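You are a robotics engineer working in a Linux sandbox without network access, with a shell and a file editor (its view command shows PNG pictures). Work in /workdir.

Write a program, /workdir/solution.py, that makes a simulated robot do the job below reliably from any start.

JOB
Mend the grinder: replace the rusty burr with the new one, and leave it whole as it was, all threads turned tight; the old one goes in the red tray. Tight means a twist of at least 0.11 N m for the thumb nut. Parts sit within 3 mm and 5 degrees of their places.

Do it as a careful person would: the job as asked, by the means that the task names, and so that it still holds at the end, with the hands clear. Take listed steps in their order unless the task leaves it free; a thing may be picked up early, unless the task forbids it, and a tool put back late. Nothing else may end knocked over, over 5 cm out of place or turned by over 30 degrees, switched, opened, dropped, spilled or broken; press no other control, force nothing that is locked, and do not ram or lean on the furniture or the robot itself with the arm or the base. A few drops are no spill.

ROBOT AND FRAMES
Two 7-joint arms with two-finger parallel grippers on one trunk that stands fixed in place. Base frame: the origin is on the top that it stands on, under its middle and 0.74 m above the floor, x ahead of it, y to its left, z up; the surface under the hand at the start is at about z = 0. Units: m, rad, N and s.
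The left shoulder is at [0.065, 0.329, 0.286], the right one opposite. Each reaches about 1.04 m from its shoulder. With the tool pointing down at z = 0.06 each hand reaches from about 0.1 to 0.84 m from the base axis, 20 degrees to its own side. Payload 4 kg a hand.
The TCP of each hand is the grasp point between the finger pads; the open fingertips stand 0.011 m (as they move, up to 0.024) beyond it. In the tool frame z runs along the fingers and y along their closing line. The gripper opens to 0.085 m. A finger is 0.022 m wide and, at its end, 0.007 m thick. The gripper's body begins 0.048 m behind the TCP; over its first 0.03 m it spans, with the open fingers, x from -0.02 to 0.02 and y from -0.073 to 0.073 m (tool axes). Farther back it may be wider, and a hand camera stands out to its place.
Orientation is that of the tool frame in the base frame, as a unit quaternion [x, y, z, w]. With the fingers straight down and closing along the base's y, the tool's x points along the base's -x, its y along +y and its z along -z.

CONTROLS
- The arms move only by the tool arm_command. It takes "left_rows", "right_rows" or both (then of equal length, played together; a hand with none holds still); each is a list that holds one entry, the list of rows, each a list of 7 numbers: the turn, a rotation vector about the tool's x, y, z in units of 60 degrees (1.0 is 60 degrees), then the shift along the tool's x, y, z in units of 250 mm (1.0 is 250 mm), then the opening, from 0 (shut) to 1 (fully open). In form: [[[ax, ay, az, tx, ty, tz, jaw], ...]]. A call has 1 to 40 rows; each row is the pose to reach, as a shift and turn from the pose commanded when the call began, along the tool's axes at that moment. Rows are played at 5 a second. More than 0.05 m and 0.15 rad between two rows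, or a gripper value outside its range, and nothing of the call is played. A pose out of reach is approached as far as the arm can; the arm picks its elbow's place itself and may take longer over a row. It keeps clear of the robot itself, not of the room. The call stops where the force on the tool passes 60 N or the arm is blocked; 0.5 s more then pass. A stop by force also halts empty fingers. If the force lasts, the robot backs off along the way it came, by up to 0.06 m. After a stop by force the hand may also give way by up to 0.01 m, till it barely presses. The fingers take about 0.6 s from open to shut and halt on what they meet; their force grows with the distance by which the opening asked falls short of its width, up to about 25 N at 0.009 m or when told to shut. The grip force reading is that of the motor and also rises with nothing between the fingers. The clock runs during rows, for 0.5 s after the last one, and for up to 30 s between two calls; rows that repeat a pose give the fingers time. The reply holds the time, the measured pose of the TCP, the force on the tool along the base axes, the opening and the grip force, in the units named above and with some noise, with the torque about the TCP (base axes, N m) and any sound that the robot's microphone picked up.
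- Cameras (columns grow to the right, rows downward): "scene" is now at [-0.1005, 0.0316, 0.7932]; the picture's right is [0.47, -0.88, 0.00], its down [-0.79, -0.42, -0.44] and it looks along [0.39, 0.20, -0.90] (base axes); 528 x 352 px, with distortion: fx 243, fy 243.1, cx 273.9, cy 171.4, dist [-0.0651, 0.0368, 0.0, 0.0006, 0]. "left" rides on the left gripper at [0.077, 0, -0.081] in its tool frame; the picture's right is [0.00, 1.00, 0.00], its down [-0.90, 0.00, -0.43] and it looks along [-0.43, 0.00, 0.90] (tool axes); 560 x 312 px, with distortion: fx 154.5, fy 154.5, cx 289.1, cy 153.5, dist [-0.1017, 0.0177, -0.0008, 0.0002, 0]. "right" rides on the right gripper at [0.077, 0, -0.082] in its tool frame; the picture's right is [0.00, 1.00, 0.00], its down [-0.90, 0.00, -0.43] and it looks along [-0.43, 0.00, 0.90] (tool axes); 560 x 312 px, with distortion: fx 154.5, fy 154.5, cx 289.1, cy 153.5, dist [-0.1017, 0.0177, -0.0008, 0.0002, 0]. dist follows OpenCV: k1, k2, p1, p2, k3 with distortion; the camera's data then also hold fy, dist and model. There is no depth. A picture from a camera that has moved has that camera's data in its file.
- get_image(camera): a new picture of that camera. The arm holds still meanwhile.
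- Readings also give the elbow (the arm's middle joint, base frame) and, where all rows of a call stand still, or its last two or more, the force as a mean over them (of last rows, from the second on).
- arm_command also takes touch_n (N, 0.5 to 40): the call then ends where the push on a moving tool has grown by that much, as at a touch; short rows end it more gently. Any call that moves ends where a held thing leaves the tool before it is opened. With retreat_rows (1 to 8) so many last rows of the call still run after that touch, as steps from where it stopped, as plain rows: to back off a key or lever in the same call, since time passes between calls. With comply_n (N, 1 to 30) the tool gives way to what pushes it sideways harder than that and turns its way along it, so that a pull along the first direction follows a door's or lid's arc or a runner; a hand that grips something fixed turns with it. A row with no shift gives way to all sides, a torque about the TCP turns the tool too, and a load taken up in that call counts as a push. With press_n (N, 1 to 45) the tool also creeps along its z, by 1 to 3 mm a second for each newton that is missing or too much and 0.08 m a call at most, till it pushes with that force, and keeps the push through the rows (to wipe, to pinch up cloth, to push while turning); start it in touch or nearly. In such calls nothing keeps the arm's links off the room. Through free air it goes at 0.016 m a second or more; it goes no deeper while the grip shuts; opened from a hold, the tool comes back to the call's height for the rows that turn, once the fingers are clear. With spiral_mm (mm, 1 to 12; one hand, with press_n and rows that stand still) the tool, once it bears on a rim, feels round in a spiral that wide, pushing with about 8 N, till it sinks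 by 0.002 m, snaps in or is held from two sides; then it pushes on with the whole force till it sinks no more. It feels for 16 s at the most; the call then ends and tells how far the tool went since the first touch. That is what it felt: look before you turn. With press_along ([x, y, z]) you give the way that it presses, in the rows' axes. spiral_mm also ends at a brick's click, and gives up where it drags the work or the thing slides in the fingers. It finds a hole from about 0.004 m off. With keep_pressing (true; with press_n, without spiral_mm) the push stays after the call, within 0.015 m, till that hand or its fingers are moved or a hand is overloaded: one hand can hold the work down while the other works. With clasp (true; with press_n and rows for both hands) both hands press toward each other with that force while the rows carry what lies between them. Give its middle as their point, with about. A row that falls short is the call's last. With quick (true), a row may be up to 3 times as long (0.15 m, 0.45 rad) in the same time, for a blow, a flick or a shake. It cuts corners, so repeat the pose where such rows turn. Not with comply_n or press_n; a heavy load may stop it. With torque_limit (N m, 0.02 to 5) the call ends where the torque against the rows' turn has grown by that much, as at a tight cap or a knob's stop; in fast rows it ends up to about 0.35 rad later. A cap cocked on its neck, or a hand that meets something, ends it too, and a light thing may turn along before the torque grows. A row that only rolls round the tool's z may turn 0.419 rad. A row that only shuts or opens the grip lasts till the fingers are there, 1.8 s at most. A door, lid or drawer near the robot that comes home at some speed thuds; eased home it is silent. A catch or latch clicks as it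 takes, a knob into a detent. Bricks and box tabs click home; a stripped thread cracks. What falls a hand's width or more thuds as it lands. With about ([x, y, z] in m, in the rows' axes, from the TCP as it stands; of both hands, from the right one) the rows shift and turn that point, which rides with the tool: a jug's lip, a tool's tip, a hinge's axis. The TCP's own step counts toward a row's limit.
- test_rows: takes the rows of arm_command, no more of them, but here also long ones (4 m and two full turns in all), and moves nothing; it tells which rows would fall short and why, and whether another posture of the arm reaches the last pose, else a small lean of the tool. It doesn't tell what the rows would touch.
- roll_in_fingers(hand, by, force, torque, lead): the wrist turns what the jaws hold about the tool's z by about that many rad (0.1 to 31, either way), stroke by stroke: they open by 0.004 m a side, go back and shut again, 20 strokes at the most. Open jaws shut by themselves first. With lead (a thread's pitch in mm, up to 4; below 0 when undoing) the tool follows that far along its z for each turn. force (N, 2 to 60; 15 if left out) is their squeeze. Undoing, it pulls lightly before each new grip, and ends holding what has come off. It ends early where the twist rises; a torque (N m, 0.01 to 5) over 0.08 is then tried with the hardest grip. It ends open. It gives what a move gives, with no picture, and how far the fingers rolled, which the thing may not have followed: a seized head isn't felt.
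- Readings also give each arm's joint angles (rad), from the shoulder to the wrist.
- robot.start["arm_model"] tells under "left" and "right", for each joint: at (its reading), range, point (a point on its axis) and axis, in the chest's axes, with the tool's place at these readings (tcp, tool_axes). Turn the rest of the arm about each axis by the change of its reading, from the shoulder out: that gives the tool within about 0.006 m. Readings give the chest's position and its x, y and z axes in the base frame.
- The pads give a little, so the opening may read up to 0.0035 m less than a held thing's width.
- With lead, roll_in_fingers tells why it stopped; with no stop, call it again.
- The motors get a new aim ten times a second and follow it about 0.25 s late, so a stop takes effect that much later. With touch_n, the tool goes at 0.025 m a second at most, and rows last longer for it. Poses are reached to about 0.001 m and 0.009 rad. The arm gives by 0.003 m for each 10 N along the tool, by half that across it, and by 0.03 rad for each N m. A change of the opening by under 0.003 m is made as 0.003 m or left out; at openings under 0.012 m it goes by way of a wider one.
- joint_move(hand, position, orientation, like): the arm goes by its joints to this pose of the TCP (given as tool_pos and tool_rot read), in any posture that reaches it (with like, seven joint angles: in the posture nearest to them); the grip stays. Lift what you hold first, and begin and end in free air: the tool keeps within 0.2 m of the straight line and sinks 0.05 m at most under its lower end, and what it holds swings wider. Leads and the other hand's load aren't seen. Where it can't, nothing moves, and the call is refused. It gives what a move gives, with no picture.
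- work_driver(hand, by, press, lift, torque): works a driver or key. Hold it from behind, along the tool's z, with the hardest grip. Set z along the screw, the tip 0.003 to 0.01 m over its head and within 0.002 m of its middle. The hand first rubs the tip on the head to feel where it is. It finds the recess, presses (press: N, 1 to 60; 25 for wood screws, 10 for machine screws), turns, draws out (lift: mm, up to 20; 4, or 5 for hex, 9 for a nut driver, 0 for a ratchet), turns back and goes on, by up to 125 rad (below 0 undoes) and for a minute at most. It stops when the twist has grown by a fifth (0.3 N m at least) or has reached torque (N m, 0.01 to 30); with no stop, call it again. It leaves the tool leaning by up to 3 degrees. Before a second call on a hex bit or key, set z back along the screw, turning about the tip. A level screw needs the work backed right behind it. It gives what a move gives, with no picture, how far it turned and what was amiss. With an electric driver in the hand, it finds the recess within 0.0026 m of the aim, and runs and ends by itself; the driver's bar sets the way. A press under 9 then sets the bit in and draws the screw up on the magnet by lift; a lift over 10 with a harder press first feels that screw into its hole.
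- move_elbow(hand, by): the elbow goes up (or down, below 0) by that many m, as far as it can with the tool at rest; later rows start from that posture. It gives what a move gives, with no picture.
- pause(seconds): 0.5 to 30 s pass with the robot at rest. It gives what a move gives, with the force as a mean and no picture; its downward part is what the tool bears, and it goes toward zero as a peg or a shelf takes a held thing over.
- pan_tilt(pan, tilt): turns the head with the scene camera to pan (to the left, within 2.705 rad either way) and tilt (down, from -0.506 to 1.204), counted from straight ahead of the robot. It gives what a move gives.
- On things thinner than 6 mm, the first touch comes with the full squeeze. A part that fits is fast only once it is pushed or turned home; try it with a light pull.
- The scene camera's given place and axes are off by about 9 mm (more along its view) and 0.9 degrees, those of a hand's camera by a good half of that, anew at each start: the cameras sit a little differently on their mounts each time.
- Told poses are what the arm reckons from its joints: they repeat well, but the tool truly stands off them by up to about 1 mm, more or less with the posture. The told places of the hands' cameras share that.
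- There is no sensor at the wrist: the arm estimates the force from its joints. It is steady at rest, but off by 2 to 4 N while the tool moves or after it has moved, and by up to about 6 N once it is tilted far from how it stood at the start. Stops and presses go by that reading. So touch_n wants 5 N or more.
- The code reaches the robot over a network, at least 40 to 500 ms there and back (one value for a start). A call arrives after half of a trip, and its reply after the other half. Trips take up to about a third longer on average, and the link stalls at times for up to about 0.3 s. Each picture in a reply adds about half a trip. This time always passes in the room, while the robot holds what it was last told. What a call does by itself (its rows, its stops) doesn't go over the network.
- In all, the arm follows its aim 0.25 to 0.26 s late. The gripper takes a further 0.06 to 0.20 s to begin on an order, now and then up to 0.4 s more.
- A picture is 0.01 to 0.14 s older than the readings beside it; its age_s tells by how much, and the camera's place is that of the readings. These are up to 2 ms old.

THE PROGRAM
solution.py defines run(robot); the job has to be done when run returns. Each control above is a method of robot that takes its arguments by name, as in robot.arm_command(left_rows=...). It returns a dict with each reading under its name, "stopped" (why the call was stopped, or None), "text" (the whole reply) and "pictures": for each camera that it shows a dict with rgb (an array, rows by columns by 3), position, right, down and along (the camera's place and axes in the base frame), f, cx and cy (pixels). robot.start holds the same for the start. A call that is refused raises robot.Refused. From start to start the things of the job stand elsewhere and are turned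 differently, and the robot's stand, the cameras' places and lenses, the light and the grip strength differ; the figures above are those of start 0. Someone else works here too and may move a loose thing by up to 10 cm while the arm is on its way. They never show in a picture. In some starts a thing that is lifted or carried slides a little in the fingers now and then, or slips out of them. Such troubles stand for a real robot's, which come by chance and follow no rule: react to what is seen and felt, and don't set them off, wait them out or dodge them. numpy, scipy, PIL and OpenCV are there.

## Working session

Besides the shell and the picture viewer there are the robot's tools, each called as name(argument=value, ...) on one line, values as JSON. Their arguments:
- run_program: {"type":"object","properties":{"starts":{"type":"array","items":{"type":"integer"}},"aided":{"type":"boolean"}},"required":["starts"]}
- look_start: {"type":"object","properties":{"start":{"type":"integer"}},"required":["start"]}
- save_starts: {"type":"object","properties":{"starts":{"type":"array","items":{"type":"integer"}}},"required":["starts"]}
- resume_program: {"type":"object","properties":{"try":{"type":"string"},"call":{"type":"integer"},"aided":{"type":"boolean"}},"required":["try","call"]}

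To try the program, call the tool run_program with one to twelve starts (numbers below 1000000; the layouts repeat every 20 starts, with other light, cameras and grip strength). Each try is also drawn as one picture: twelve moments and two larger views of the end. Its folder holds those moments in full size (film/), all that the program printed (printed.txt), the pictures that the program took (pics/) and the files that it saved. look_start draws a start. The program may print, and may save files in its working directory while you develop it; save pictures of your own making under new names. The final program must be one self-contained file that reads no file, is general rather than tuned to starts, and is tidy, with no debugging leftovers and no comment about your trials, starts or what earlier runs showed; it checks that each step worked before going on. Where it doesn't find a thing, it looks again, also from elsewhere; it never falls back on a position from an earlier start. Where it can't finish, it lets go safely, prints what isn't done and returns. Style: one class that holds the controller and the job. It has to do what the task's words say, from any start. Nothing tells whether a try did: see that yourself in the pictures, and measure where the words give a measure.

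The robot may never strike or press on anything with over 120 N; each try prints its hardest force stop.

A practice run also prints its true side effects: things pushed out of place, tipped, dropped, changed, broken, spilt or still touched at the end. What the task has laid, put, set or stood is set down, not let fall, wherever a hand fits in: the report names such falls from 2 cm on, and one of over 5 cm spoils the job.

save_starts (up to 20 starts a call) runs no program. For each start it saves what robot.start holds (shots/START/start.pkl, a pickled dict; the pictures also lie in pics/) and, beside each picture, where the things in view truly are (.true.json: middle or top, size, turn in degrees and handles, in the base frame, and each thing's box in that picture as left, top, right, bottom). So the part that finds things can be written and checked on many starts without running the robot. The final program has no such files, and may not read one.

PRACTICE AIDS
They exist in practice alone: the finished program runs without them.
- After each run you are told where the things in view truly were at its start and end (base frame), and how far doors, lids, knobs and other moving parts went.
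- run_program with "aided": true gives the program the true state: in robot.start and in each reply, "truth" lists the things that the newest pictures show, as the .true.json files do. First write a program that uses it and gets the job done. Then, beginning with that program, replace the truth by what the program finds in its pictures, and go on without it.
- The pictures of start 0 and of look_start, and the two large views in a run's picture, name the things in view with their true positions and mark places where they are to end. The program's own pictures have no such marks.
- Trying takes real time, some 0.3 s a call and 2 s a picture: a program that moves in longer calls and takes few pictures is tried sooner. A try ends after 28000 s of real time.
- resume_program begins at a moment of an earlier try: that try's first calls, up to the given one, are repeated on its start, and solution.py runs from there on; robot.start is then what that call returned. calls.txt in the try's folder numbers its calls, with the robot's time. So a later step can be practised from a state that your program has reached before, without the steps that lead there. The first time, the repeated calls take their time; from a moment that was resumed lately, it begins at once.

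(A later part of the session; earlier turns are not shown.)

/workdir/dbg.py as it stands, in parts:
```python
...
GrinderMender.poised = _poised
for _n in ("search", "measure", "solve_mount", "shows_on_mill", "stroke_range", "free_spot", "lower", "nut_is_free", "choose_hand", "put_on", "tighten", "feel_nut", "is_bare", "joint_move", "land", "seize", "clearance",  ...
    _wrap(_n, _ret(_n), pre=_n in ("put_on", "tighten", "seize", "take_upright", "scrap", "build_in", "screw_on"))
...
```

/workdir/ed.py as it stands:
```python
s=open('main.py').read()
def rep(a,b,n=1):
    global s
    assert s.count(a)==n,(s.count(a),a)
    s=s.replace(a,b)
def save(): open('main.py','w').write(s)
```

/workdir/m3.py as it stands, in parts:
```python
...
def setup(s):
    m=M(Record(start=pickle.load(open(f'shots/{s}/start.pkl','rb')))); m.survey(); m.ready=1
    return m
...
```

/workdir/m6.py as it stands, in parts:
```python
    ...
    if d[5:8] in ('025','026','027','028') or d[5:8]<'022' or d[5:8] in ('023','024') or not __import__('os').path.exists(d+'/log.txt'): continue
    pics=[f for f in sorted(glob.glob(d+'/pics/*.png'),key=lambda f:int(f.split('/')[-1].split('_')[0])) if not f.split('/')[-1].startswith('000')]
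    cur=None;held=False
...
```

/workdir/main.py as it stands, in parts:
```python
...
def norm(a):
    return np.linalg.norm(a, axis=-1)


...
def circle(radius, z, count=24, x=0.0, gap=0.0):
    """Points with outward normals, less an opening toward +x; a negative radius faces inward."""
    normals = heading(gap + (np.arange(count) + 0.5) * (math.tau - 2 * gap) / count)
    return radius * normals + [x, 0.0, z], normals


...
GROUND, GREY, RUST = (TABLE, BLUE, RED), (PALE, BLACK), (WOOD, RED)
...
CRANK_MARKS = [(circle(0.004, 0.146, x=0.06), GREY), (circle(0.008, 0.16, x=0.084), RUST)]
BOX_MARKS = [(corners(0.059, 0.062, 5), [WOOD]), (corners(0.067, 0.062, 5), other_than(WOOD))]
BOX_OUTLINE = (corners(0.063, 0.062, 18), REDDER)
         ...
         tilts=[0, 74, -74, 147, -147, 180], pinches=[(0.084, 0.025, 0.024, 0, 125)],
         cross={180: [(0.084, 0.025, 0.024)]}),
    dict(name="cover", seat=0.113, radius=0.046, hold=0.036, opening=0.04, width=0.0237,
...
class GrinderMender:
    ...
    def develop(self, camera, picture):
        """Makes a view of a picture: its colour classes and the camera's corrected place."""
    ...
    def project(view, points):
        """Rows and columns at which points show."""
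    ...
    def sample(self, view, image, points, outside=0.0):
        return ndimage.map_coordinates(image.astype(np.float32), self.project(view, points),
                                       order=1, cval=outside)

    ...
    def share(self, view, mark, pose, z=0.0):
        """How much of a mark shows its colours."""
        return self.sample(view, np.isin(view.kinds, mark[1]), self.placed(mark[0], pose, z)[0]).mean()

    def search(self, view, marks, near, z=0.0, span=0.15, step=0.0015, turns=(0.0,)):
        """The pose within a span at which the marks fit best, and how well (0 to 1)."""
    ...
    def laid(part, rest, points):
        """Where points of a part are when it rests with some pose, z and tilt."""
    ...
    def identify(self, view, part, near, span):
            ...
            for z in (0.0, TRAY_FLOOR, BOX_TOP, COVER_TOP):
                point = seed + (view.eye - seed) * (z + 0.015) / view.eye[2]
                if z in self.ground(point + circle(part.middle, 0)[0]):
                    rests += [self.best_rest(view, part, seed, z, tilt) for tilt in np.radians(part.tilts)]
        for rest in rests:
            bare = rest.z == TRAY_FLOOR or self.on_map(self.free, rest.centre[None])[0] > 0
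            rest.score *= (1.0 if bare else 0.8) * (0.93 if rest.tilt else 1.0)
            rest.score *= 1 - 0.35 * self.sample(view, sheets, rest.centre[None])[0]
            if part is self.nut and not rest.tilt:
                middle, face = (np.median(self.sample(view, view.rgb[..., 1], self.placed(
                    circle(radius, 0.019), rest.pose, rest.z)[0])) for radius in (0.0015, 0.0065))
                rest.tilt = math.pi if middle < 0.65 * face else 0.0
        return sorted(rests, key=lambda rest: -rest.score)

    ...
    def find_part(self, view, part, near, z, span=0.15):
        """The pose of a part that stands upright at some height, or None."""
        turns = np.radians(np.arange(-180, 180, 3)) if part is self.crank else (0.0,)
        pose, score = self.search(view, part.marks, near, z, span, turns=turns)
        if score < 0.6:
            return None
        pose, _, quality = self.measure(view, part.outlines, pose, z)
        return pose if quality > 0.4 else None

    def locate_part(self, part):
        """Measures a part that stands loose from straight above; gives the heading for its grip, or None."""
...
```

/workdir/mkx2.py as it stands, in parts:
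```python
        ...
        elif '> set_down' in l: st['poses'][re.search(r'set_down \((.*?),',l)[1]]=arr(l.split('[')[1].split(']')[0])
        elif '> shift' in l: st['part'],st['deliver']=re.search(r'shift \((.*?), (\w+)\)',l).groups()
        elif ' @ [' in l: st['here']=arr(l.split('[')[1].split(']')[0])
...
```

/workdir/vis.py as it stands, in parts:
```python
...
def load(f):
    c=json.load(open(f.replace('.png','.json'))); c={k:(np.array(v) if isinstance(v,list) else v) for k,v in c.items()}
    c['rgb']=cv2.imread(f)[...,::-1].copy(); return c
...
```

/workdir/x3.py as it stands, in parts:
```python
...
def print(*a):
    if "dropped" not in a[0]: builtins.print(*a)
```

run_program(starts=[74,75,76,77,78,79,80,81], aided=true)

```text
start 74: the program ran to its end; ended at 242 s after 125 calls; force stops 0; side effects: none; picture: runs/037_start74/film.png
truly, at the start (base frame, m): coffee grinder middle [0.088, 0.143, 0.079], turned -101.0 degrees; grounds drawer middle [0.068, 0.147, 0.031], turned -101.0 degrees; new burr middle [0.276, -0.219, 0.022], turned 10.0 degrees; mill hopper middle [0.088, 0.143, 0.097], turned -101.0 degrees; hopper cover middle [0.088, 0.143, 0.125], turned -101.0 degrees; mill crank middle [0.079, 0.101, 0.153], turned -101.0 degrees; thumb nut middle [0.088, 0.143, 0.157], turned -101.0 degrees; scrap tray top [0.308, 0.339, 0.004], turned -123.0 degrees; mill leaflet middle [0.537, -0.002, 0.133], turned -73.0 degrees; red tray middle [0.308, 0.339, 0.013], turned -123.0 degrees; spares tray middle [0.276, -0.219, 0.006], turned -80.0 degrees
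truly, at the end (base frame, m): coffee grinder middle [0.088, 0.143, 0.079], turned -101.0 degrees; grounds drawer middle [0.068, 0.147, 0.031], turned -101.0 degrees; new burr middle [0.276, -0.219, 0.022], turned 10.0 degrees; mill hopper middle [0.088, 0.143, 0.097], turned -101.0 degrees; hopper cover middle [0.088, 0.143, 0.125], turned -101.0 degrees; mill crank middle [0.079, 0.1, 0.149], turned -101.0 degrees; thumb nut middle [0.106, 0.233, 0.015], turned -1.0 degrees; scrap tray top [0.308, 0.339, 0.004], turned -123.0 degrees
 195.2 HUNT thumb nut [0.106 0.243 6.126] 0.0 tilt 90 true ([0.106, 0.233, 0.015], 112)
 217.0 HUNT thumb nut [0.107 0.243 6.074] 0.0 tilt 90 true ([0.106, 0.233, 0.015], 112)
 238.1 HUNT thumb nut [0.12  0.249 5.864] 0.0 tilt 90 true ([0.106, 0.233, 0.015], 112)
Stopped: the thumb nut lies out of reach. Not done: take off the thumb nut; take off the crank; take off the cover; take off the hopper; take off the ring burr; put the rusty burr in the red tray; put in the new burr; put back the ring burr; put back the hopper; put back the cover; put back the crank; screw the thumb nut tight.
 241.5 end; cpu 16 left

start 75: the program ran to its end; ended at 486 s after 205 calls; force stops 0; side effects: none; picture: runs/037_start75/film.png
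truly, at the start (base frame, m): coffee grinder middle [0.192, -0.001, 0.079], turned -138.0 degrees; grounds drawer middle [0.178, 0.014, 0.031], turned -138.0 degrees; new burr middle [0.24, -0.407, 0.022], turned 0.0 degrees; mill hopper middle [0.192, -0.001, 0.097], turned -138.0 degrees; hopper cover middle [0.192, -0.001, 0.125], turned -138.0 degrees; mill crank middle [0.16, -0.03, 0.153], turned -138.0 degrees; thumb nut middle [0.192, -0.001, 0.157], turned -138.0 degrees; scrap tray top [0.231, 0.245, 0.004], turned -119.0 degrees; mill leaflet middle [0.47, -0.219, 0.133], turned -98.0 degrees; spares tray middle [0.24, -0.407, 0.006], turned -90.0 degrees
truly, at the end (base frame, m): coffee grinder middle [0.192, -0.001, 0.079], turned -138.0 degrees; grounds drawer middle [0.178, 0.014, 0.031], turned -138.0 degrees; new burr middle [0.24, -0.407, 0.022], turned 0.0 degrees; mill hopper middle [0.192, -0.001, 0.097], turned -138.0 degrees; hopper cover middle [0.192, -0.001, 0.125], turned -138.0 degrees; mill crank middle [0.187, -0.099, 0.019], turned 146.0 degrees; thumb nut middle [0.22, -0.249, 0.01], turned -157.0 degrees; scrap tray top [0.231, 0.245, 0.004], turned -119.0 degrees; mill leaflet middle [0.47, -0.219, 0.133], turned -98.0 degrees; spares tray middle [0.24, -0.407, 0.006], turned -90.0 degrees
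 418.2 HUNT crank [ 0.216 -0.134  2.513] 0.0 tilt 147 true ([0.187, -0.099, 0.019], 43)
 473.5 HUNT crank [ 0.211 -0.127  2.566] 0.0 tilt 147 true ([0.187, -0.099, 0.019], 43)
Stopped: the crank lies out of reach. Not done: take off the crank; take off the cover; take off the hopper; take off the ring burr; put the rusty burr in the red tray; put in the new burr; put back the ring burr; put back the hopper; put back the cover; put back the crank; screw the thumb nut tight.
 485.7 end; cpu 122 right

start 76: the program ran to its end; ended at 2171 s after 753 calls; force stops 0; side effects: none; picture: runs/037_start76/film.png
truly, at the start (base frame, m): coffee grinder middle [0.266, 0.324, 0.079], turned -143.0 degrees; grounds drawer middle [0.254, 0.341, 0.031], turned -143.0 degrees; new burr middle [0.292, 0.023, 0.022], turned -17.0 degrees; mill hopper middle [0.266, 0.324, 0.097], turned -143.0 degrees; hopper cover middle [0.266, 0.324, 0.125], turned -143.0 degrees; mill crank middle [0.232, 0.299, 0.153], turned -143.0 degrees; thumb nut middle [0.266, 0.324, 0.157], turned -143.0 degrees; scrap tray top [0.195, 0.587, 0.004], turned -114.0 degrees; spares tray middle [0.292, 0.023, 0.006], turned -107.0 degrees; mill leaflet middle [0.575, 0.207, 0.133], turned -93.0 degrees
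truly, at the end (base frame, m): coffee grinder middle [0.266, 0.324, 0.079], turned -143.0 degrees; grounds drawer middle [0.254, 0.341, 0.031], turned -143.0 degrees; mill hopper middle [0.267, 0.324, 0.097], turned 107.0 degrees; hopper cover middle [0.267, 0.324, 0.125], turned -146.0 degrees; mill crank middle [0.106, 0.275, 0.014], turned 57.0 degrees; thumb nut middle [0.4, 0.53, 0.01], turned 129.0 degrees; rusty burr middle [0.196, 0.585, 0.022], turned -52.0 degrees; mill leaflet middle [0.575, 0.207, 0.133], turned -93.0 degrees; spares tray middle [0.292, 0.023, 0.006], turned -107.0 degrees
the thumb nut has left the fingers; looking for it
 671.3 HUNT crank [0.049 0.074 1.466] 0.0 tilt -74 true ([0.047, 0.124, 0.014], 74)
1652.6 HUNT crank [0.307 0.392 5.393] 0.0 tilt 74 true ([0.106, 0.275, 0.014], 74)
1937.5 HUNT crank [0.186 0.298 5.341] 0.0 tilt -74 true ([0.106, 0.275, 0.014], 74)
Stopped: the crank is nowhere to be seen. Not done: put back the crank; screw the thumb nut tight.
2171.2 end; cpu 690 right

start 77: the program ran to its end; ended at 1327 s after 788 calls; force stops 0; side effects: mill nut on the floor; mill crank was dropped, not set down; mill nut was dropped, not set down; mill burr was dropped, not set down; mill rusty was dropped, not set down; picture: runs/037_start77/film.png
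truly, at the start (base frame, m): coffee grinder middle [0.48, 0.006, 0.079], turned -32.0 degrees; grounds drawer middle [0.469, -0.012, 0.031], turned -32.0 degrees; new burr middle [0.692, -0.103, 0.022], turned 103.0 degrees; mill hopper middle [0.48, 0.006, 0.097], turned -32.0 degrees; hopper cover middle [0.48, 0.006, 0.125], turned -32.0 degrees; mill crank middle [0.516, -0.017, 0.153], turned -32.0 degrees; thumb nut middle [0.48, 0.006, 0.157], turned -32.0 degrees; scrap tray top [0.143, -0.116, 0.004], turned -16.0 degrees; mill leaflet middle [0.523, 0.264, 0.133], turned 0.0 degrees
truly, at the end (base frame, m): coffee grinder middle [0.479, 0.006, 0.079], turned -32.0 degrees; grounds drawer middle [0.468, -0.011, 0.031], turned -32.0 degrees; mill hopper middle [0.478, 0.006, 0.097], turned -132.0 degrees; hopper cover middle [0.478, 0.006, 0.125], turned -53.0 degrees; mill crank middle [0.516, -0.018, 0.149], turned -32.0 degrees; thumb nut middle [-0.283, -0.659, -0.73], turned -34.0 degrees; rusty burr middle [0.141, -0.115, 0.022], turned 129.0 degrees; scrap tray top [0.143, -0.116, 0.004], turned -17.0 degrees; mill leaflet middle [0.523, 0.264, 0.133], turned 0.0 degrees; spares tray middle [0.694, -0.105, 0.006], turned 13.0 degrees
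 841.1 HUNT crank [ 0.606 -0.173  1.309] 0.0 tilt -74 true ([0.602, -0.127, 0.013], 108)
 990.4 HUNT thumb nut None 0.148 tilt 0 true ([-0.283, -0.659, -0.73], 180)
1021.5 HUNT thumb nut None 0.148 tilt 0 true ([-0.283, -0.659, -0.73], 180)
1057.2 HUNT thumb nut None 0.148 tilt 0 true ([-0.283, -0.659, -0.73], 180)
1086.1 HUNT thumb nut None 0.148 tilt 0 true ([-0.283, -0.659, -0.73], 180)
1119.0 HUNT thumb nut None 0.148 tilt 0 true ([-0.283, -0.659, -0.73], 180)
1154.2 HUNT thumb nut None 0.148 tilt 0 true ([-0.283, -0.659, -0.73], 180)
1193.8 HUNT thumb nut None 0.148 tilt 0 true ([-0.283, -0.659, -0.73], 180)
1233.2 HUNT thumb nut None 0.148 tilt 0 true ([-0.283, -0.659, -0.73], 180)
1266.2 HUNT thumb nut None 0.148 tilt 0 true ([-0.283, -0.659, -0.73], 180)
1308.6 HUNT thumb nut None 0.148 tilt 0 true ([-0.283, -0.659, -0.73], 180)
Stopped: the thumb nut can't be gripped. Not done: screw the thumb nut tight.
1326.6 end; cpu 198 right

start 78: the program ran to its end; ended at 2084 s after 789 calls; force stops 0; side effects: none; picture: runs/037_start78/film.png
truly, at the start (base frame, m): coffee grinder middle [0.367, -0.07, 0.079], turned -144.0 degrees; grounds drawer middle [0.355, -0.053, 0.031], turned -144.0 degrees; new burr middle [0.272, -0.293, 0.022], turned 7.0 degrees; mill hopper middle [0.367, -0.07, 0.097], turned -144.0 degrees; hopper cover middle [0.367, -0.069, 0.125], turned -144.0 degrees; mill crank middle [0.332, -0.094, 0.153], turned -144.0 degrees; thumb nut middle [0.367, -0.07, 0.157], turned -144.0 degrees; scrap tray top [0.228, 0.299, 0.004], turned -123.0 degrees; mill leaflet middle [0.652, -0.025, 0.133], turned -85.0 degrees; spares tray middle [0.272, -0.293, 0.006], turned -83.0 degrees; red tray middle [0.228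, 0.299, 0.013], turned -123.0 degrees
truly, at the end (base frame, m): coffee grinder middle [0.365, -0.07, 0.079], turned -144.0 degrees; grounds drawer middle [0.353, -0.054, 0.031], turned -144.0 degrees; new burr middle [0.365, -0.07, 0.08], turned 8.0 degrees; mill hopper middle [0.365, -0.07, 0.097], turned -98.0 degrees; hopper cover middle [0.365, -0.069, 0.124], turned -151.0 degrees; mill crank middle [0.331, -0.095, 0.153], turned -144.0 degrees; thumb nut middle [0.365, -0.07, 0.157], turned -87.0 degrees; rusty burr middle [0.228, 0.297, 0.022], turned -27.0 degrees; scrap tray top [0.228, 0.299, 0.004], turned -123.0 degrees; mill leaflet middle [0.655, -0.025, 0.133], turned -86.0 degrees; spares tray middle [0.272, -0.295, 0.006], turned -81.0 degrees
the thumb nut has left the fingers; looking for it
the hopper has left the fingers; looking for it
the ring burr has left the fingers; looking for it
the hopper has left the fingers; looking for it
1170.4 HUNT crank [ 0.167 -0.23   0.628] 0.0 tilt 0 true ([0.203, -0.204, 0.008], 166)
1208.8 HUNT crank [ 0.168 -0.23   0.628] 0.0 tilt 0 true ([0.203, -0.204, 0.008], 166)
1255.8 HUNT crank [ 0.168 -0.23   0.628] 0.0 tilt 0 true ([0.203, -0.204, 0.008], 166)
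1295.0 HUNT crank [ 0.168 -0.23   0.628] 0.0 tilt 0 true ([0.204, -0.204, 0.008], 166)
the crank has left the fingers; looking for it
1402.8 HUNT crank [ 0.17  -0.219  0.628] 0.0 tilt 0 true ([0.206, -0.193, 0.008], 166)
1432.9 HUNT crank [ 0.169 -0.219  0.628] 0.0 tilt 0 true ([0.206, -0.193, 0.008], 166)
1466.0 HUNT crank [ 0.171 -0.218  0.628] 0.0 tilt 0 true ([0.206, -0.192, 0.008], 166)
1510.5 HUNT crank [ 0.17  -0.219  0.628] 0.0 tilt 0 true ([0.206, -0.192, 0.008], 166)
1545.9 HUNT crank [ 0.171 -0.218  0.628] 0.0 tilt 0 true ([0.206, -0.192, 0.008], 166)
1592.4 HUNT crank [ 0.171 -0.218  0.628] 0.0 tilt 0 true ([0.207, -0.192, 0.008], 166)
1631.2 HUNT crank [ 0.171 -0.218  0.628] 0.0 tilt 0 true ([0.207, -0.192, 0.008], 166)
The grinder is mended.
2084.1 end; cpu 368 right

start 79: the program ran to its end; ended at 1137 s after 591 calls; force stops 0; side effects: none; picture: runs/037_start79/film.png
truly, at the start (base frame, m): coffee grinder middle [0.445, 0.155, 0.079], turned -149.0 degrees; grounds drawer middle [0.435, 0.172, 0.031], turned -149.0 degrees; new burr middle [0.145, -0.006, 0.022], turned -105.0 degrees; mill hopper middle [0.445, 0.155, 0.097], turned -149.0 degrees; hopper cover middle [0.445, 0.155, 0.125], turned -149.0 degrees; mill crank middle [0.409, 0.133, 0.153], turned -149.0 degrees; thumb nut middle [0.445, 0.155, 0.157], turned -149.0 degrees; scrap tray top [0.685, 0.061, 0.004], turned -151.0 degrees; mill leaflet middle [0.516, -0.272, 0.133], turned -169.0 degrees; spares tray middle [0.145, -0.006, 0.006], turned 165.0 degrees
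truly, at the end (base frame, m): coffee grinder middle [0.445, 0.155, 0.079], turned -149.0 degrees; grounds drawer middle [0.434, 0.172, 0.031], turned -149.0 degrees; mill hopper middle [0.444, 0.154, 0.097], turned -169.0 degrees; hopper cover middle [0.444, 0.155, 0.125], turned -118.0 degrees; mill crank middle [0.407, 0.132, 0.153], turned -149.0 degrees; thumb nut middle [0.396, 0.122, 0.147], turned 79.0 degrees; rusty burr middle [0.683, 0.062, 0.022], turned -130.0 degrees; scrap tray top [0.685, 0.06, 0.004], turned -151.0 degrees
 959.1 HUNT thumb nut None 0.148 tilt 0 true ([0.396, 0.122, 0.147], 167)
1020.6 HUNT thumb nut [0.367 0.078 0.   ] 0.0 tilt 0 true ([0.396, 0.122, 0.147], 167)
Stopped: the thumb nut is nowhere to be seen. Not done: screw the thumb nut tight.
1137.3 end; cpu 107 right

start 80: the program ran to its end; ended at 1106 s after 566 calls; force stops 0; side effects: none; picture: runs/037_start80/film.png
truly, at the start (base frame, m): coffee grinder middle [0.252, 0.264, 0.079], turned -124.0 degrees; grounds drawer middle [0.235, 0.276, 0.031], turned -124.0 degrees; new burr middle [0.223, -0.188, 0.022], turned 2.0 degrees; mill hopper middle [0.252, 0.264, 0.097], turned -124.0 degrees; hopper cover middle [0.252, 0.264, 0.125], turned -124.0 degrees; mill crank middle [0.228, 0.229, 0.153], turned -124.0 degrees; thumb nut middle [0.252, 0.264, 0.157], turned -124.0 degrees; scrap tray top [0.259, 0.473, 0.004], turned -109.0 degrees; mill leaflet middle [0.526, 0.274, 0.133], turned -71.0 degrees; red tray middle [0.259, 0.473, 0.013], turned -109.0 degrees
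truly, at the end (base frame, m): coffee grinder middle [0.252, 0.264, 0.079], turned -123.0 degrees; grounds drawer middle [0.235, 0.275, 0.031], turned -123.0 degrees; new burr middle [0.252, 0.263, 0.08], turned -17.0 degrees; mill hopper middle [0.252, 0.263, 0.097], turned -131.0 degrees; hopper cover middle [0.252, 0.264, 0.124], turned -80.0 degrees; mill crank middle [0.227, 0.229, 0.131], turned -125.0 degrees; thumb nut middle [0.252, 0.264, 0.157], turned -136.0 degrees; rusty burr middle [0.261, 0.474, 0.022], turned -150.0 degrees; scrap tray top [0.259, 0.473, 0.004], turned -109.0 degrees; mill leaflet middle [0.526, 0.274, 0.133], turned -71.0 degrees; red tray middle [0.259, 0.473, 0.013], turned -109.0 degrees
 829.2 HUNT crank [0.136 0.096 0.89 ] 0.0 tilt 0 true ([0.163, 0.133, 0.008], 166)
The grinder is mended.
1106.1 end; cpu 57 right

start 81: the program ran to its end; ended at 1280 s after 601 calls; force stops 0; side effects: none; picture: runs/037_start81/film.png
truly, at the start (base frame, m): coffee grinder middle [0.555, 0.092, 0.079], turned -160.0 degrees; grounds drawer middle [0.548, 0.111, 0.031], turned -160.0 degrees; new burr middle [0.225, 0.065, 0.022], turned -58.0 degrees; mill hopper middle [0.555, 0.092, 0.097], turned -160.0 degrees; hopper cover middle [0.555, 0.092, 0.125], turned -160.0 degrees; mill crank middle [0.515, 0.077, 0.153], turned -160.0 degrees; thumb nut middle [0.555, 0.092, 0.157], turned -160.0 degrees; scrap tray top [0.806, 0.065, 0.004], turned -153.0 degrees; mill leaflet middle [0.565, -0.266, 0.133], turned -162.0 degrees; spares tray middle [0.225, 0.065, 0.006], turned -148.0 degrees
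truly, at the end (base frame, m): coffee grinder middle [0.555, 0.092, 0.079], turned -160.0 degrees; grounds drawer middle [0.548, 0.111, 0.031], turned -160.0 degrees; mill hopper middle [0.556, 0.092, 0.097], turned -34.0 degrees; hopper cover middle [0.556, 0.092, 0.124], turned -178.0 degrees; mill crank middle [0.515, 0.078, 0.153], turned -161.0 degrees; thumb nut middle [0.555, 0.092, 0.157], turned 45.0 degrees; rusty burr middle [0.806, 0.064, 0.022], turned -132.0 degrees; scrap tray top [0.806, 0.065, 0.004], turned -153.0 degrees; red tray middle [0.806, 0.065, 0.013], turned -153.0 degrees; mill leaflet middle [0.565, -0.266, 0.133], turned -162.0 degrees; spares tray middle [0.225, 0.065, 0.006], turned -148.0 degrees
the hopper has left the fingers; looking for it
the thumb nut has left the fingers; looking for it
The grinder is mended.
1280.0 end; cpu 79 left
```

```bash
cd /workdir && for r in 037_start80 037_start78 034_start73 034_start71 034_start69; do grep -E "IDENT crank" runs/$r/log.txt | grep -E ", 1(66|69|70), " | sed -E 's/ +/ /g; s/\[ /[/g; s/ \]/]/g; s/IDENT crank near//; s/z0.000//g' | cut -c1-210 | head -3; done; grep -B1 -E "IDENT crank" runs/037_start80/log.txt | grep look | tail -2 | cut -c1-100; grep -B1 -E "^1170.4 +IDENT crank" runs/037_start78/log.txt | cut -c1-100
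```

```text
 815.4  [0.227 0.225 0.] 0.60 [0.139 0.102 0.89]  t0 ; 0.58 [0.134 0.099 0.838]  t180 ; 0.49 [0.136 0.102 0.942]  t147 TRUE ([0.163, 0.133, 0.008], 166, 50.0, [-0.021, 0.038])
 829.2  [0.192 0.167 0.023] 0.62 [0.136 0.096 0.89]  t0 ; 0.62 [0.135 0.097 0.89]  t180 ; 0.61 [0.135 0.096 0.89]  t0 TRUE ([0.163, 0.133, 0.008], 166, 50.0, [-0.021, 0.038])
1150.8  [0.331 -0.099 0.] 0.54 [0.171 -0.227 0.628]  t0 ; 0.51 [0.167 -0.229 0.628]  t180 ; 0.44 [0.169 -0.226 0.681]  t147 TRUE ([0.203, -0.204, 0.008], 166, 36.0, [-0.021, 0.038])
1170.4  [0.239 -0.177 0.023] 0.58 [0.167 -0.23 0.628]  t0 ; 0.58 [0.168 -0.229 0.628]  t0 ; 0.57 [0.165 -0.231 0.628]  t180 TRUE ([0.203, -0.204, 0.008], 166, 36.0, [-0.021, 0.038])
1195.8  [0.201 -0.205 0.] 0.58 [0.166 -0.231 0.628]  t0 ; 0.56 [0.166 -0.23 0.628]  t180 ; 0.48 [0.291 -0.09 5.393]  t-74 TRUE ([0.203, -0.204, 0.008], 166, 36.0, [-0.021, 0.038])
 228.5  [0.276 -0.078 0.] 0.64 [0.361 -0.256 1.728]  t180 ; 0.58 [0.366 -0.252 1.78]  t0 ; 0.51 [0.36 -0.254 1.623]  t-147 TRUE ([0.355, -0.214, 0.008], 166, 97.0, [-0.021, 0.038])
 245.9  [0.348 -0.17 0.014] 0.62 [0.358 -0.259 1.676]  t0 ; 0.60 [0.362 -0.259 1.728]  t180 ; 0.60 [0.362 -0.259 1.728]  t180 TRUE ([0.355, -0.214, 0.008], 166, 97.0, [-0.021, 0.038])
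 266.4  [0.354 -0.216 0.] 0.65 [0.359 -0.258 1.676]  t0 ; 0.61 [0.359 -0.26 1.676]  t180 ; 0.51 [0.322 -0.076 3.718]  t74 TRUE ([0.355, -0.214, 0.008], 166, 97.0, [-0.021, 0.038])
1110.4  [0.179 -0.075 0.] 0.69 [0.289 -0.179 2.566]  t0 ; 0.68 [0.291 -0.18 2.566]  t180 ; 0.51 [0.289 -0.179 2.618]  t147 TRUE ([0.254, -0.156, 0.008], 166, 147.0, [-0.021, 0.038])
1127.7  [0.218 -0.133 0.023] 0.80 [0.292 -0.181 2.566]  t180 ; 0.65 [0.292 -0.181 2.566]  t180 ; 0.61 [0.291 -0.18 2.566]  t0 TRUE ([0.254, -0.156, 0.008], 166, 147.0, [-0.021, 0.038])
 853.4  [0.558 0.116 0.] 0.38 [0.525 0.176 3.299]  t0 ; 0.37 [0.525 0.16 2.827]  t-74 ; 0.36 [0.456 0.037 0.157]  t180 TRUE ([0.701, 0.165, 0.01], 169, 146.0, [-0.018, 0.037])
 865.9  [0.731 0.216 0.] 0.56 [0.737 0.138 2.513]  t180 ; 0.53 [0.738 0.139 2.513] z0.004 t180 ; 0.51 [0.738 0.136 2.566]  t147 TRUE ([0.701, 0.165, 0.01], 169, 146.0, [-0.018, 0.037])
 873.0  [0.667 0.189 0.014] 0.66 [0.74 0.14 2.566] z0.004 t180 ; 0.65 [0.74 0.14 2.566]  t180 ; 0.65 [0.739 0.14 2.566]  t180 TRUE ([0.701, 0.165, 0.01], 169, 146.0, [-0.018, 0.037])
 815.4   look 62 right here [0.1973 0.1679 0.2601 4.2289 0.    ] joints [ 1.31  0.53  0.02  1.3  -0.
 829.2   look 63 right here [0.1394 0.075  0.1094 4.2991 0.    ] joints [ 1.36  0.51 -0.01  1.91  0.
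1170.4   look 81 right here [ 0.1469 -0.173   0.2148  2.6758  0.    ] joints [ 1.01 -0.2  -0.03  2.3
1170.4   IDENT crank near [ 0.239 -0.177  0.023] 0.58 [ 0.167 -0.23   0.628] z0.000 t0 ; 0.58 [ 0.16
```

```bash
cd /workdir && cat > m9.py <<'EOF'
from m3 import *
import glob
def nums(s): return np.array([float(x) for x in s.replace(',',' ').split()])
m=setup(0); c=m.crank; out=[]; crops=[]
for d in sorted(glob.glob('runs/02[3-9]_*')+glob.glob('runs/03[0347]_*')):
    try: L=open(d+'/log.txt').read().split('\n')
    except OSError: continue
    files=sorted([f for f in glob.glob(d+'/pics/*.png') if '/000_' not in f],key=lambda f:int(f.split('/')[-1].split('_')[0]))
    hand=None; mount=None
    for l in L:
        if 'choose_hand' in l: hand=l.split()[-1]
        if ' mount [' in l: mount=nums(l.split('[')[1].split(']')[0])
        a=re.match(r'\s*\S+\s+look (\d+) (\w+)',l)
        if a: n,cam=int(a[1]),a[2]
        if 'IDENT crank' in l and 'TRUE ([' in l and mount is not None and n<=len(files):
            r=re.search(r'\] (\d\.\d\d) \[([^\]]*)\] z(\S+) t(\S+)',l); t=re.search(r'TRUE \(\[([^\]]*)\], (\d+)',l)
            if not r or not t or r[4] not in('0','180') or float(r[1])<0.45: continue
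            rest=Record(pose=nums(r[2]),z=float(r[3]),tilt=math.radians(int(r[4])))
            if norm(m.laid(c,rest,np.array([c.middle,0,0.017]))[:2]-nums(t[1])[:2])>0.02: continue
            m.mounts[cam]=mount if cam==hand else np.zeros(6)
            v=m.develop(cam,load(files[n-1]))
            top=m.laid(c,rest,circle(0.003,0.0 if rest.tilt else 0.034,x=0.084)[0])
            w=m.sample(v,np.isin(v.kinds,RUST),top).mean()
            out.append((int(t[2]),r[4],w,norm(v.eye-top[0]),d[5:],l.split()[0]))
            if int(t[2])>120 and len(crops)<16:
                y,x=m.project(v,top.mean(0)).astype(int); im=cv2.resize(np.pad(v.rgb,((30,30),(30,30),(0,0)))[y:y+60,x:x+60],(180,180),interpolation=cv2.INTER_CUBIC)
                cv2.circle(im,(91,91),2,(0,255,255),-1); crops.append(im)
for o in sorted(out): print('%3d est %3s wood %.2f d %.2f %s %s'%o)
crops+= [crops[0]*0]*(-len(crops)%8)
cv2.imwrite('s.png',np.vstack([np.hstack(crops[i:i+8]) for i in range(0,len(crops),8)])[...,::-1].clip(0,255).astype(np.uint8))
EOF
python3 m9.py > o.txt; awk '$1==0{n++; if($5<0.9)print} END{print n" upright"}' o.txt; awk '$1>0' o.txt | cut -c1-60 | awk '{print $1,$3,$5,$7}' | paste - - - - - 
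```

```text
76 upright
5 0 1.00 0.17	5 0 1.00 0.34	13 0 1.00 0.17	13 0 1.00 0.39	43 0 1.00 0.36
166 0 0.00 0.15	166 0 0.00 0.17	166 0 0.02 0.27	166 0 0.03 0.27	166 0 0.04 0.27
166 0 0.12 0.27	166 0 0.13 0.31	166 0 0.16 0.27	166 0 0.16 0.31	166 0 0.17 0.31
166 0 0.17 0.27	166 0 0.19 0.32	166 0 0.21 0.27	166 0 0.22 0.27	166 0 0.24 0.32
166 0 0.27 0.27	166 0 0.30 0.27	166 0 0.32 0.31	166 0 0.32 0.32	166 0 0.34 0.32
166 0 0.36 0.27	166 0 0.38 0.32	166 0 0.47 0.32	166 0 0.47 0.31	166 0 0.49 0.32
166 0 0.49 0.32	166 0 0.54 0.32	166 0 0.88 0.34	166 0 0.90 0.35	166 0 0.94 0.31
166 180 0.00 0.15	166 180 0.00 0.16	166 180 0.00 0.16	166 180 0.00 0.16	166 180 0.00 0.17
166 180 0.00 0.20	166 180 0.00 0.21	166 180 0.00 0.27	166 180 0.00 0.33	166 180 0.00 0.34
166 180 0.00 0.34	166 180 0.00 0.38	169 180 0.00 0.16	169 180 0.00 0.31	
```

View /workdir/s.png

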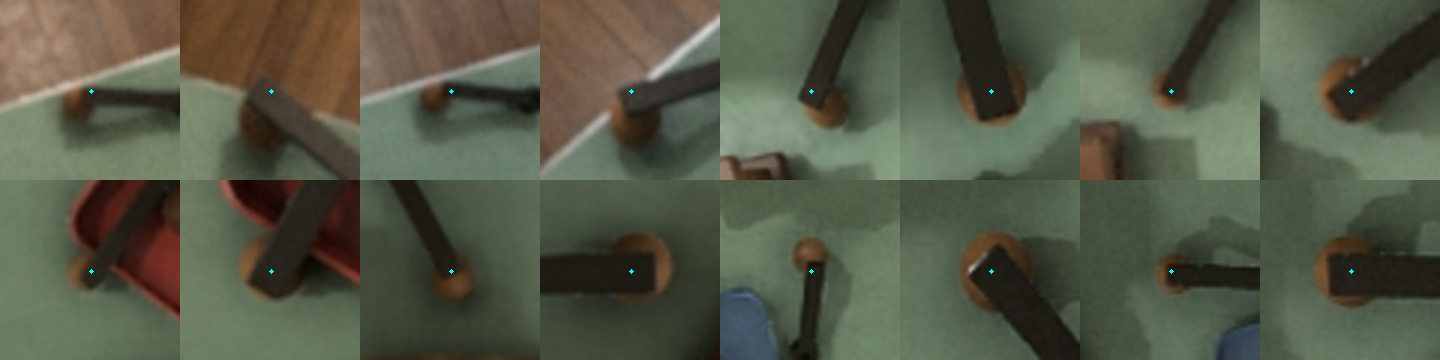

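```bash
cd /workdir && cat > e.py <<'EOF'
from ed import *
rep('''BOX_MARKS = [''','''KNOB_TOP = (circle(0.003, 0.033, x=0.082), RUST)  # hidden by the arm of a crank that is upside down
BOX_MARKS = [''')
rep('''         cross={180: [(0.084, 0.025, 0.024)]}),''','''         cross={74: [(0, 0.006, 0.017)], 147: [(0, 0.006, 0.022)], 180: [(0.084, 0.025, 0.024)]}),''')
rep('''            if part is self.nut and not rest.tilt:
                middle, face''','''            if part is self.crank and not rest.tilt:
                rest.score *= 0.6 + 0.4 * self.share(view, KNOB_TOP, rest.pose, rest.z)
            if part is self.nut and not rest.tilt:
                middle, face''')
rep('''        return pose if quality > 0.4 else None

    def locate_part''','''        upright = part is not self.crank or self.share(view, KNOB_TOP, pose, z) > 0.6
        return pose if quality > 0.4 and upright else None

    def locate_part''')
save()
EOF
python3 e.py; sed -i 's/circle(0.003,0.0 if rest.tilt else 0.034,x=0.084)/circle(0.003,0.0 if rest.tilt else 0.033,x=0.082)/' m9.py; python3 m9.py > o.txt; awk '$1==0{n++; if($5<0.95)print} END{print n" upright"}' o.txt; awk '$1>100 && $3==0 && $5>0.4' o.txt; grep -h "RECOVER crank" runs/037_start75/log.txt runs/037_start80/log.txt runs/037_start78/log.txt | cut -c1-100
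```

```text
76 upright
166 est   0 wood 0.63 d 0.35 037_start78 1672.1
166 est   0 wood 0.64 d 0.34 037_start78 1150.8
166 est   0 wood 0.67 d 0.31 037_start80 815.4
 338.8 RECOVER crank lost true (array([ -5., -98.,  19.]), 43, [-0.004, 0.042])
 267.1 RECOVER crank on mill true (array([-25., -36., 148.]), 26, [0.109, 0.188])
 813.5 RECOVER crank lost true (array([ -89., -130.,    8.]), 166, [-0.021, 0.038])
 365.7 RECOVER crank lost true (array([-161.,  -72.,   14.]), 74, [-0.006, 0.034])
1148.2 RECOVER crank lost true (array([-162., -135.,    8.]), 166, [-0.021, 0.038])
1385.1 RECOVER crank lost true (array([-159., -123.,    8.]), 166, [-0.021, 0.038])
```

```bash
cd /workdir && python3 - <<'EOF'
s=open('mkx2.py').read()
s=s.replace("        elif '> shift' in l:","        elif ' done ' in l and 'build_in' in l: st['poses'].pop(re.search(r'done (.*) build_in',l)[1],None)\n        elif '> shift' in l:")
open('mkx2.py','w').write(s)
EOF
python3 mkx2.py 037_start75:338.8 037_start80:813.5 && cat main.py dbg.py x2.py > solution.py
```

```text
037_start75 call [(173, 337.4), (174, 338.8), (175, 338.9)] crank left
037_start80 call [(439, 813.5), (440, 813.8)] crank right
```

resume_program(try="037_start75", call=174, aided=true)

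```text
start 75: the program ran to its end; ended at 538 s after 64 calls; force stops 0; side effects: none; picture: runs/038_start75/film.png
truly, at the start (base frame, m): coffee grinder middle [0.192, -0.001, 0.079], turned -138.0 degrees; grounds drawer middle [0.178, 0.014, 0.031], turned -138.0 degrees; new burr middle [0.24, -0.407, 0.022], turned 0.0 degrees; mill hopper middle [0.192, -0.001, 0.097], turned -138.0 degrees; hopper cover middle [0.192, -0.001, 0.125], turned -138.0 degrees; mill crank middle [0.16, -0.03, 0.153], turned -138.0 degrees; thumb nut middle [0.192, -0.001, 0.157], turned -138.0 degrees; scrap tray top [0.231, 0.245, 0.004], turned -119.0 degrees; mill leaflet middle [0.47, -0.219, 0.133], turned -98.0 degrees; spares tray middle [0.24, -0.407, 0.006], turned -90.0 degrees
truly, at the end (base frame, m): coffee grinder middle [0.193, -0.001, 0.079], turned -137.0 degrees; grounds drawer middle [0.179, 0.014, 0.031], turned -137.0 degrees; new burr middle [0.24, -0.407, 0.022], turned 0.0 degrees; mill hopper middle [0.193, -0.001, 0.097], turned -137.0 degrees; hopper cover middle [0.193, -0.001, 0.125], turned -137.0 degrees; mill crank middle [0.36, 0.131, 0.017], turned 145.0 degrees; thumb nut middle [0.22, -0.249, 0.01], turned -157.0 degrees; scrap tray top [0.231, 0.245, 0.004], turned -119.0 degrees; red tray middle [0.231, 0.245, 0.013], turned -119.0 degrees; mill leaflet middle [0.47, -0.219, 0.133], turned -98.0 degrees
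 393.2 HUNT crank [ 0.219 -0.133  2.566] 0.0 tilt 147 true ([0.187, -0.099, 0.019], 43)
 537.9 end
```

resume_program(try="037_start80", call=439, aided=true)

```text
start 80: the program ran to its end; ended at 963 s after 59 calls; force stops 0; side effects: none; picture: runs/039_start80/film.png
truly, at the start (base frame, m): coffee grinder middle [0.252, 0.264, 0.079], turned -124.0 degrees; grounds drawer middle [0.235, 0.276, 0.031], turned -124.0 degrees; new burr middle [0.223, -0.188, 0.022], turned 2.0 degrees; mill hopper middle [0.252, 0.264, 0.097], turned -124.0 degrees; hopper cover middle [0.252, 0.264, 0.125], turned -124.0 degrees; mill crank middle [0.228, 0.229, 0.153], turned -124.0 degrees; thumb nut middle [0.252, 0.264, 0.157], turned -124.0 degrees; scrap tray top [0.259, 0.473, 0.004], turned -109.0 degrees; mill leaflet middle [0.526, 0.274, 0.133], turned -71.0 degrees; red tray middle [0.259, 0.473, 0.013], turned -109.0 degrees
truly, at the end (base frame, m): coffee grinder middle [0.252, 0.264, 0.079], turned -123.0 degrees; grounds drawer middle [0.235, 0.275, 0.031], turned -123.0 degrees; new burr middle [0.252, 0.263, 0.08], turned -17.0 degrees; mill hopper middle [0.252, 0.264, 0.097], turned -131.0 degrees; hopper cover middle [0.252, 0.264, 0.125], turned -80.0 degrees; mill crank middle [0.228, 0.227, 0.149], turned -123.0 degrees; thumb nut middle [0.181, 0.07, 0.01], turned -98.0 degrees; rusty burr middle [0.261, 0.474, 0.022], turned -150.0 degrees; scrap tray top [0.259, 0.473, 0.004], turned -109.0 degrees; mill leaflet middle [0.526, 0.274, 0.133], turned -71.0 degrees; red tray middle [0.259, 0.473, 0.013], turned -109.0 degrees; spares tray middle [0.223, -0.188, 0.006], turned -88.0 degrees
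 962.4 end
```

```bash
cd /workdir; for r in runs/038_* runs/039_*; do grep -E "HUNT|PINCH|< seize" $r/log.txt | sed -E 's/ +/ /g; s/\[ /[/g' | cut -c1-130 | head -24; done
```

```text
 393.2 HUNT crank [0.219 -0.133 2.566] 0.0 tilt 147 true ([0.187, -0.099, 0.019], 43)
 393.2 PINCH 57 8.7 [0.2195 -0.1297 0.0254 2.5656 0. ] lean 0.00 w 0.022
 418.8 < seize True
 464.6 HUNT crank [0.405 0.096 2.566] 0.0 tilt 74 true ([0.378, 0.133, 0.014], 74)
 464.6 PINCH 14 1.4 [0.351 0.1676 0.0269 4.1364 -0.4363] lean 0.59 w 0.024
 483.1 < seize True
 509.1 HUNT crank [0.56 0.235 2.932] 0.0 tilt 0 true ([0.518, 0.245, 0.017], 0)
 525.9 < seize True
 823.4 HUNT crank [0.135 0.096 0.89 ] 0.0 tilt 180 true ([0.163, 0.133, 0.008], 166)
 823.4 PINCH 4 10.3 [0.1898 0.1642 0.0266 7.1733 0. ] lean 0.00 w 0.024
 843.9 < seize True
 873.7 HUNT crank [0.3 0.12 5.969] 0.0 tilt 74 true ([0.335, 0.092, 0.014], 74)
 873.7 PINCH 14 2.7 [0.3713 0.0685 0.0275 1.2566 -0.2094] lean 0.82 w 0.024
 893.8 < seize True
 919.5 HUNT crank [0.358 -0.046 1.1 ] 0.0 tilt 0 true ([0.377, -0.007, 0.017], 0)
 932.6 < seize True
```

```bash
cd /workdir && cp main.py main_v9.py && cat main.py dbg.py > solution.py
```

```text
(no output)
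```

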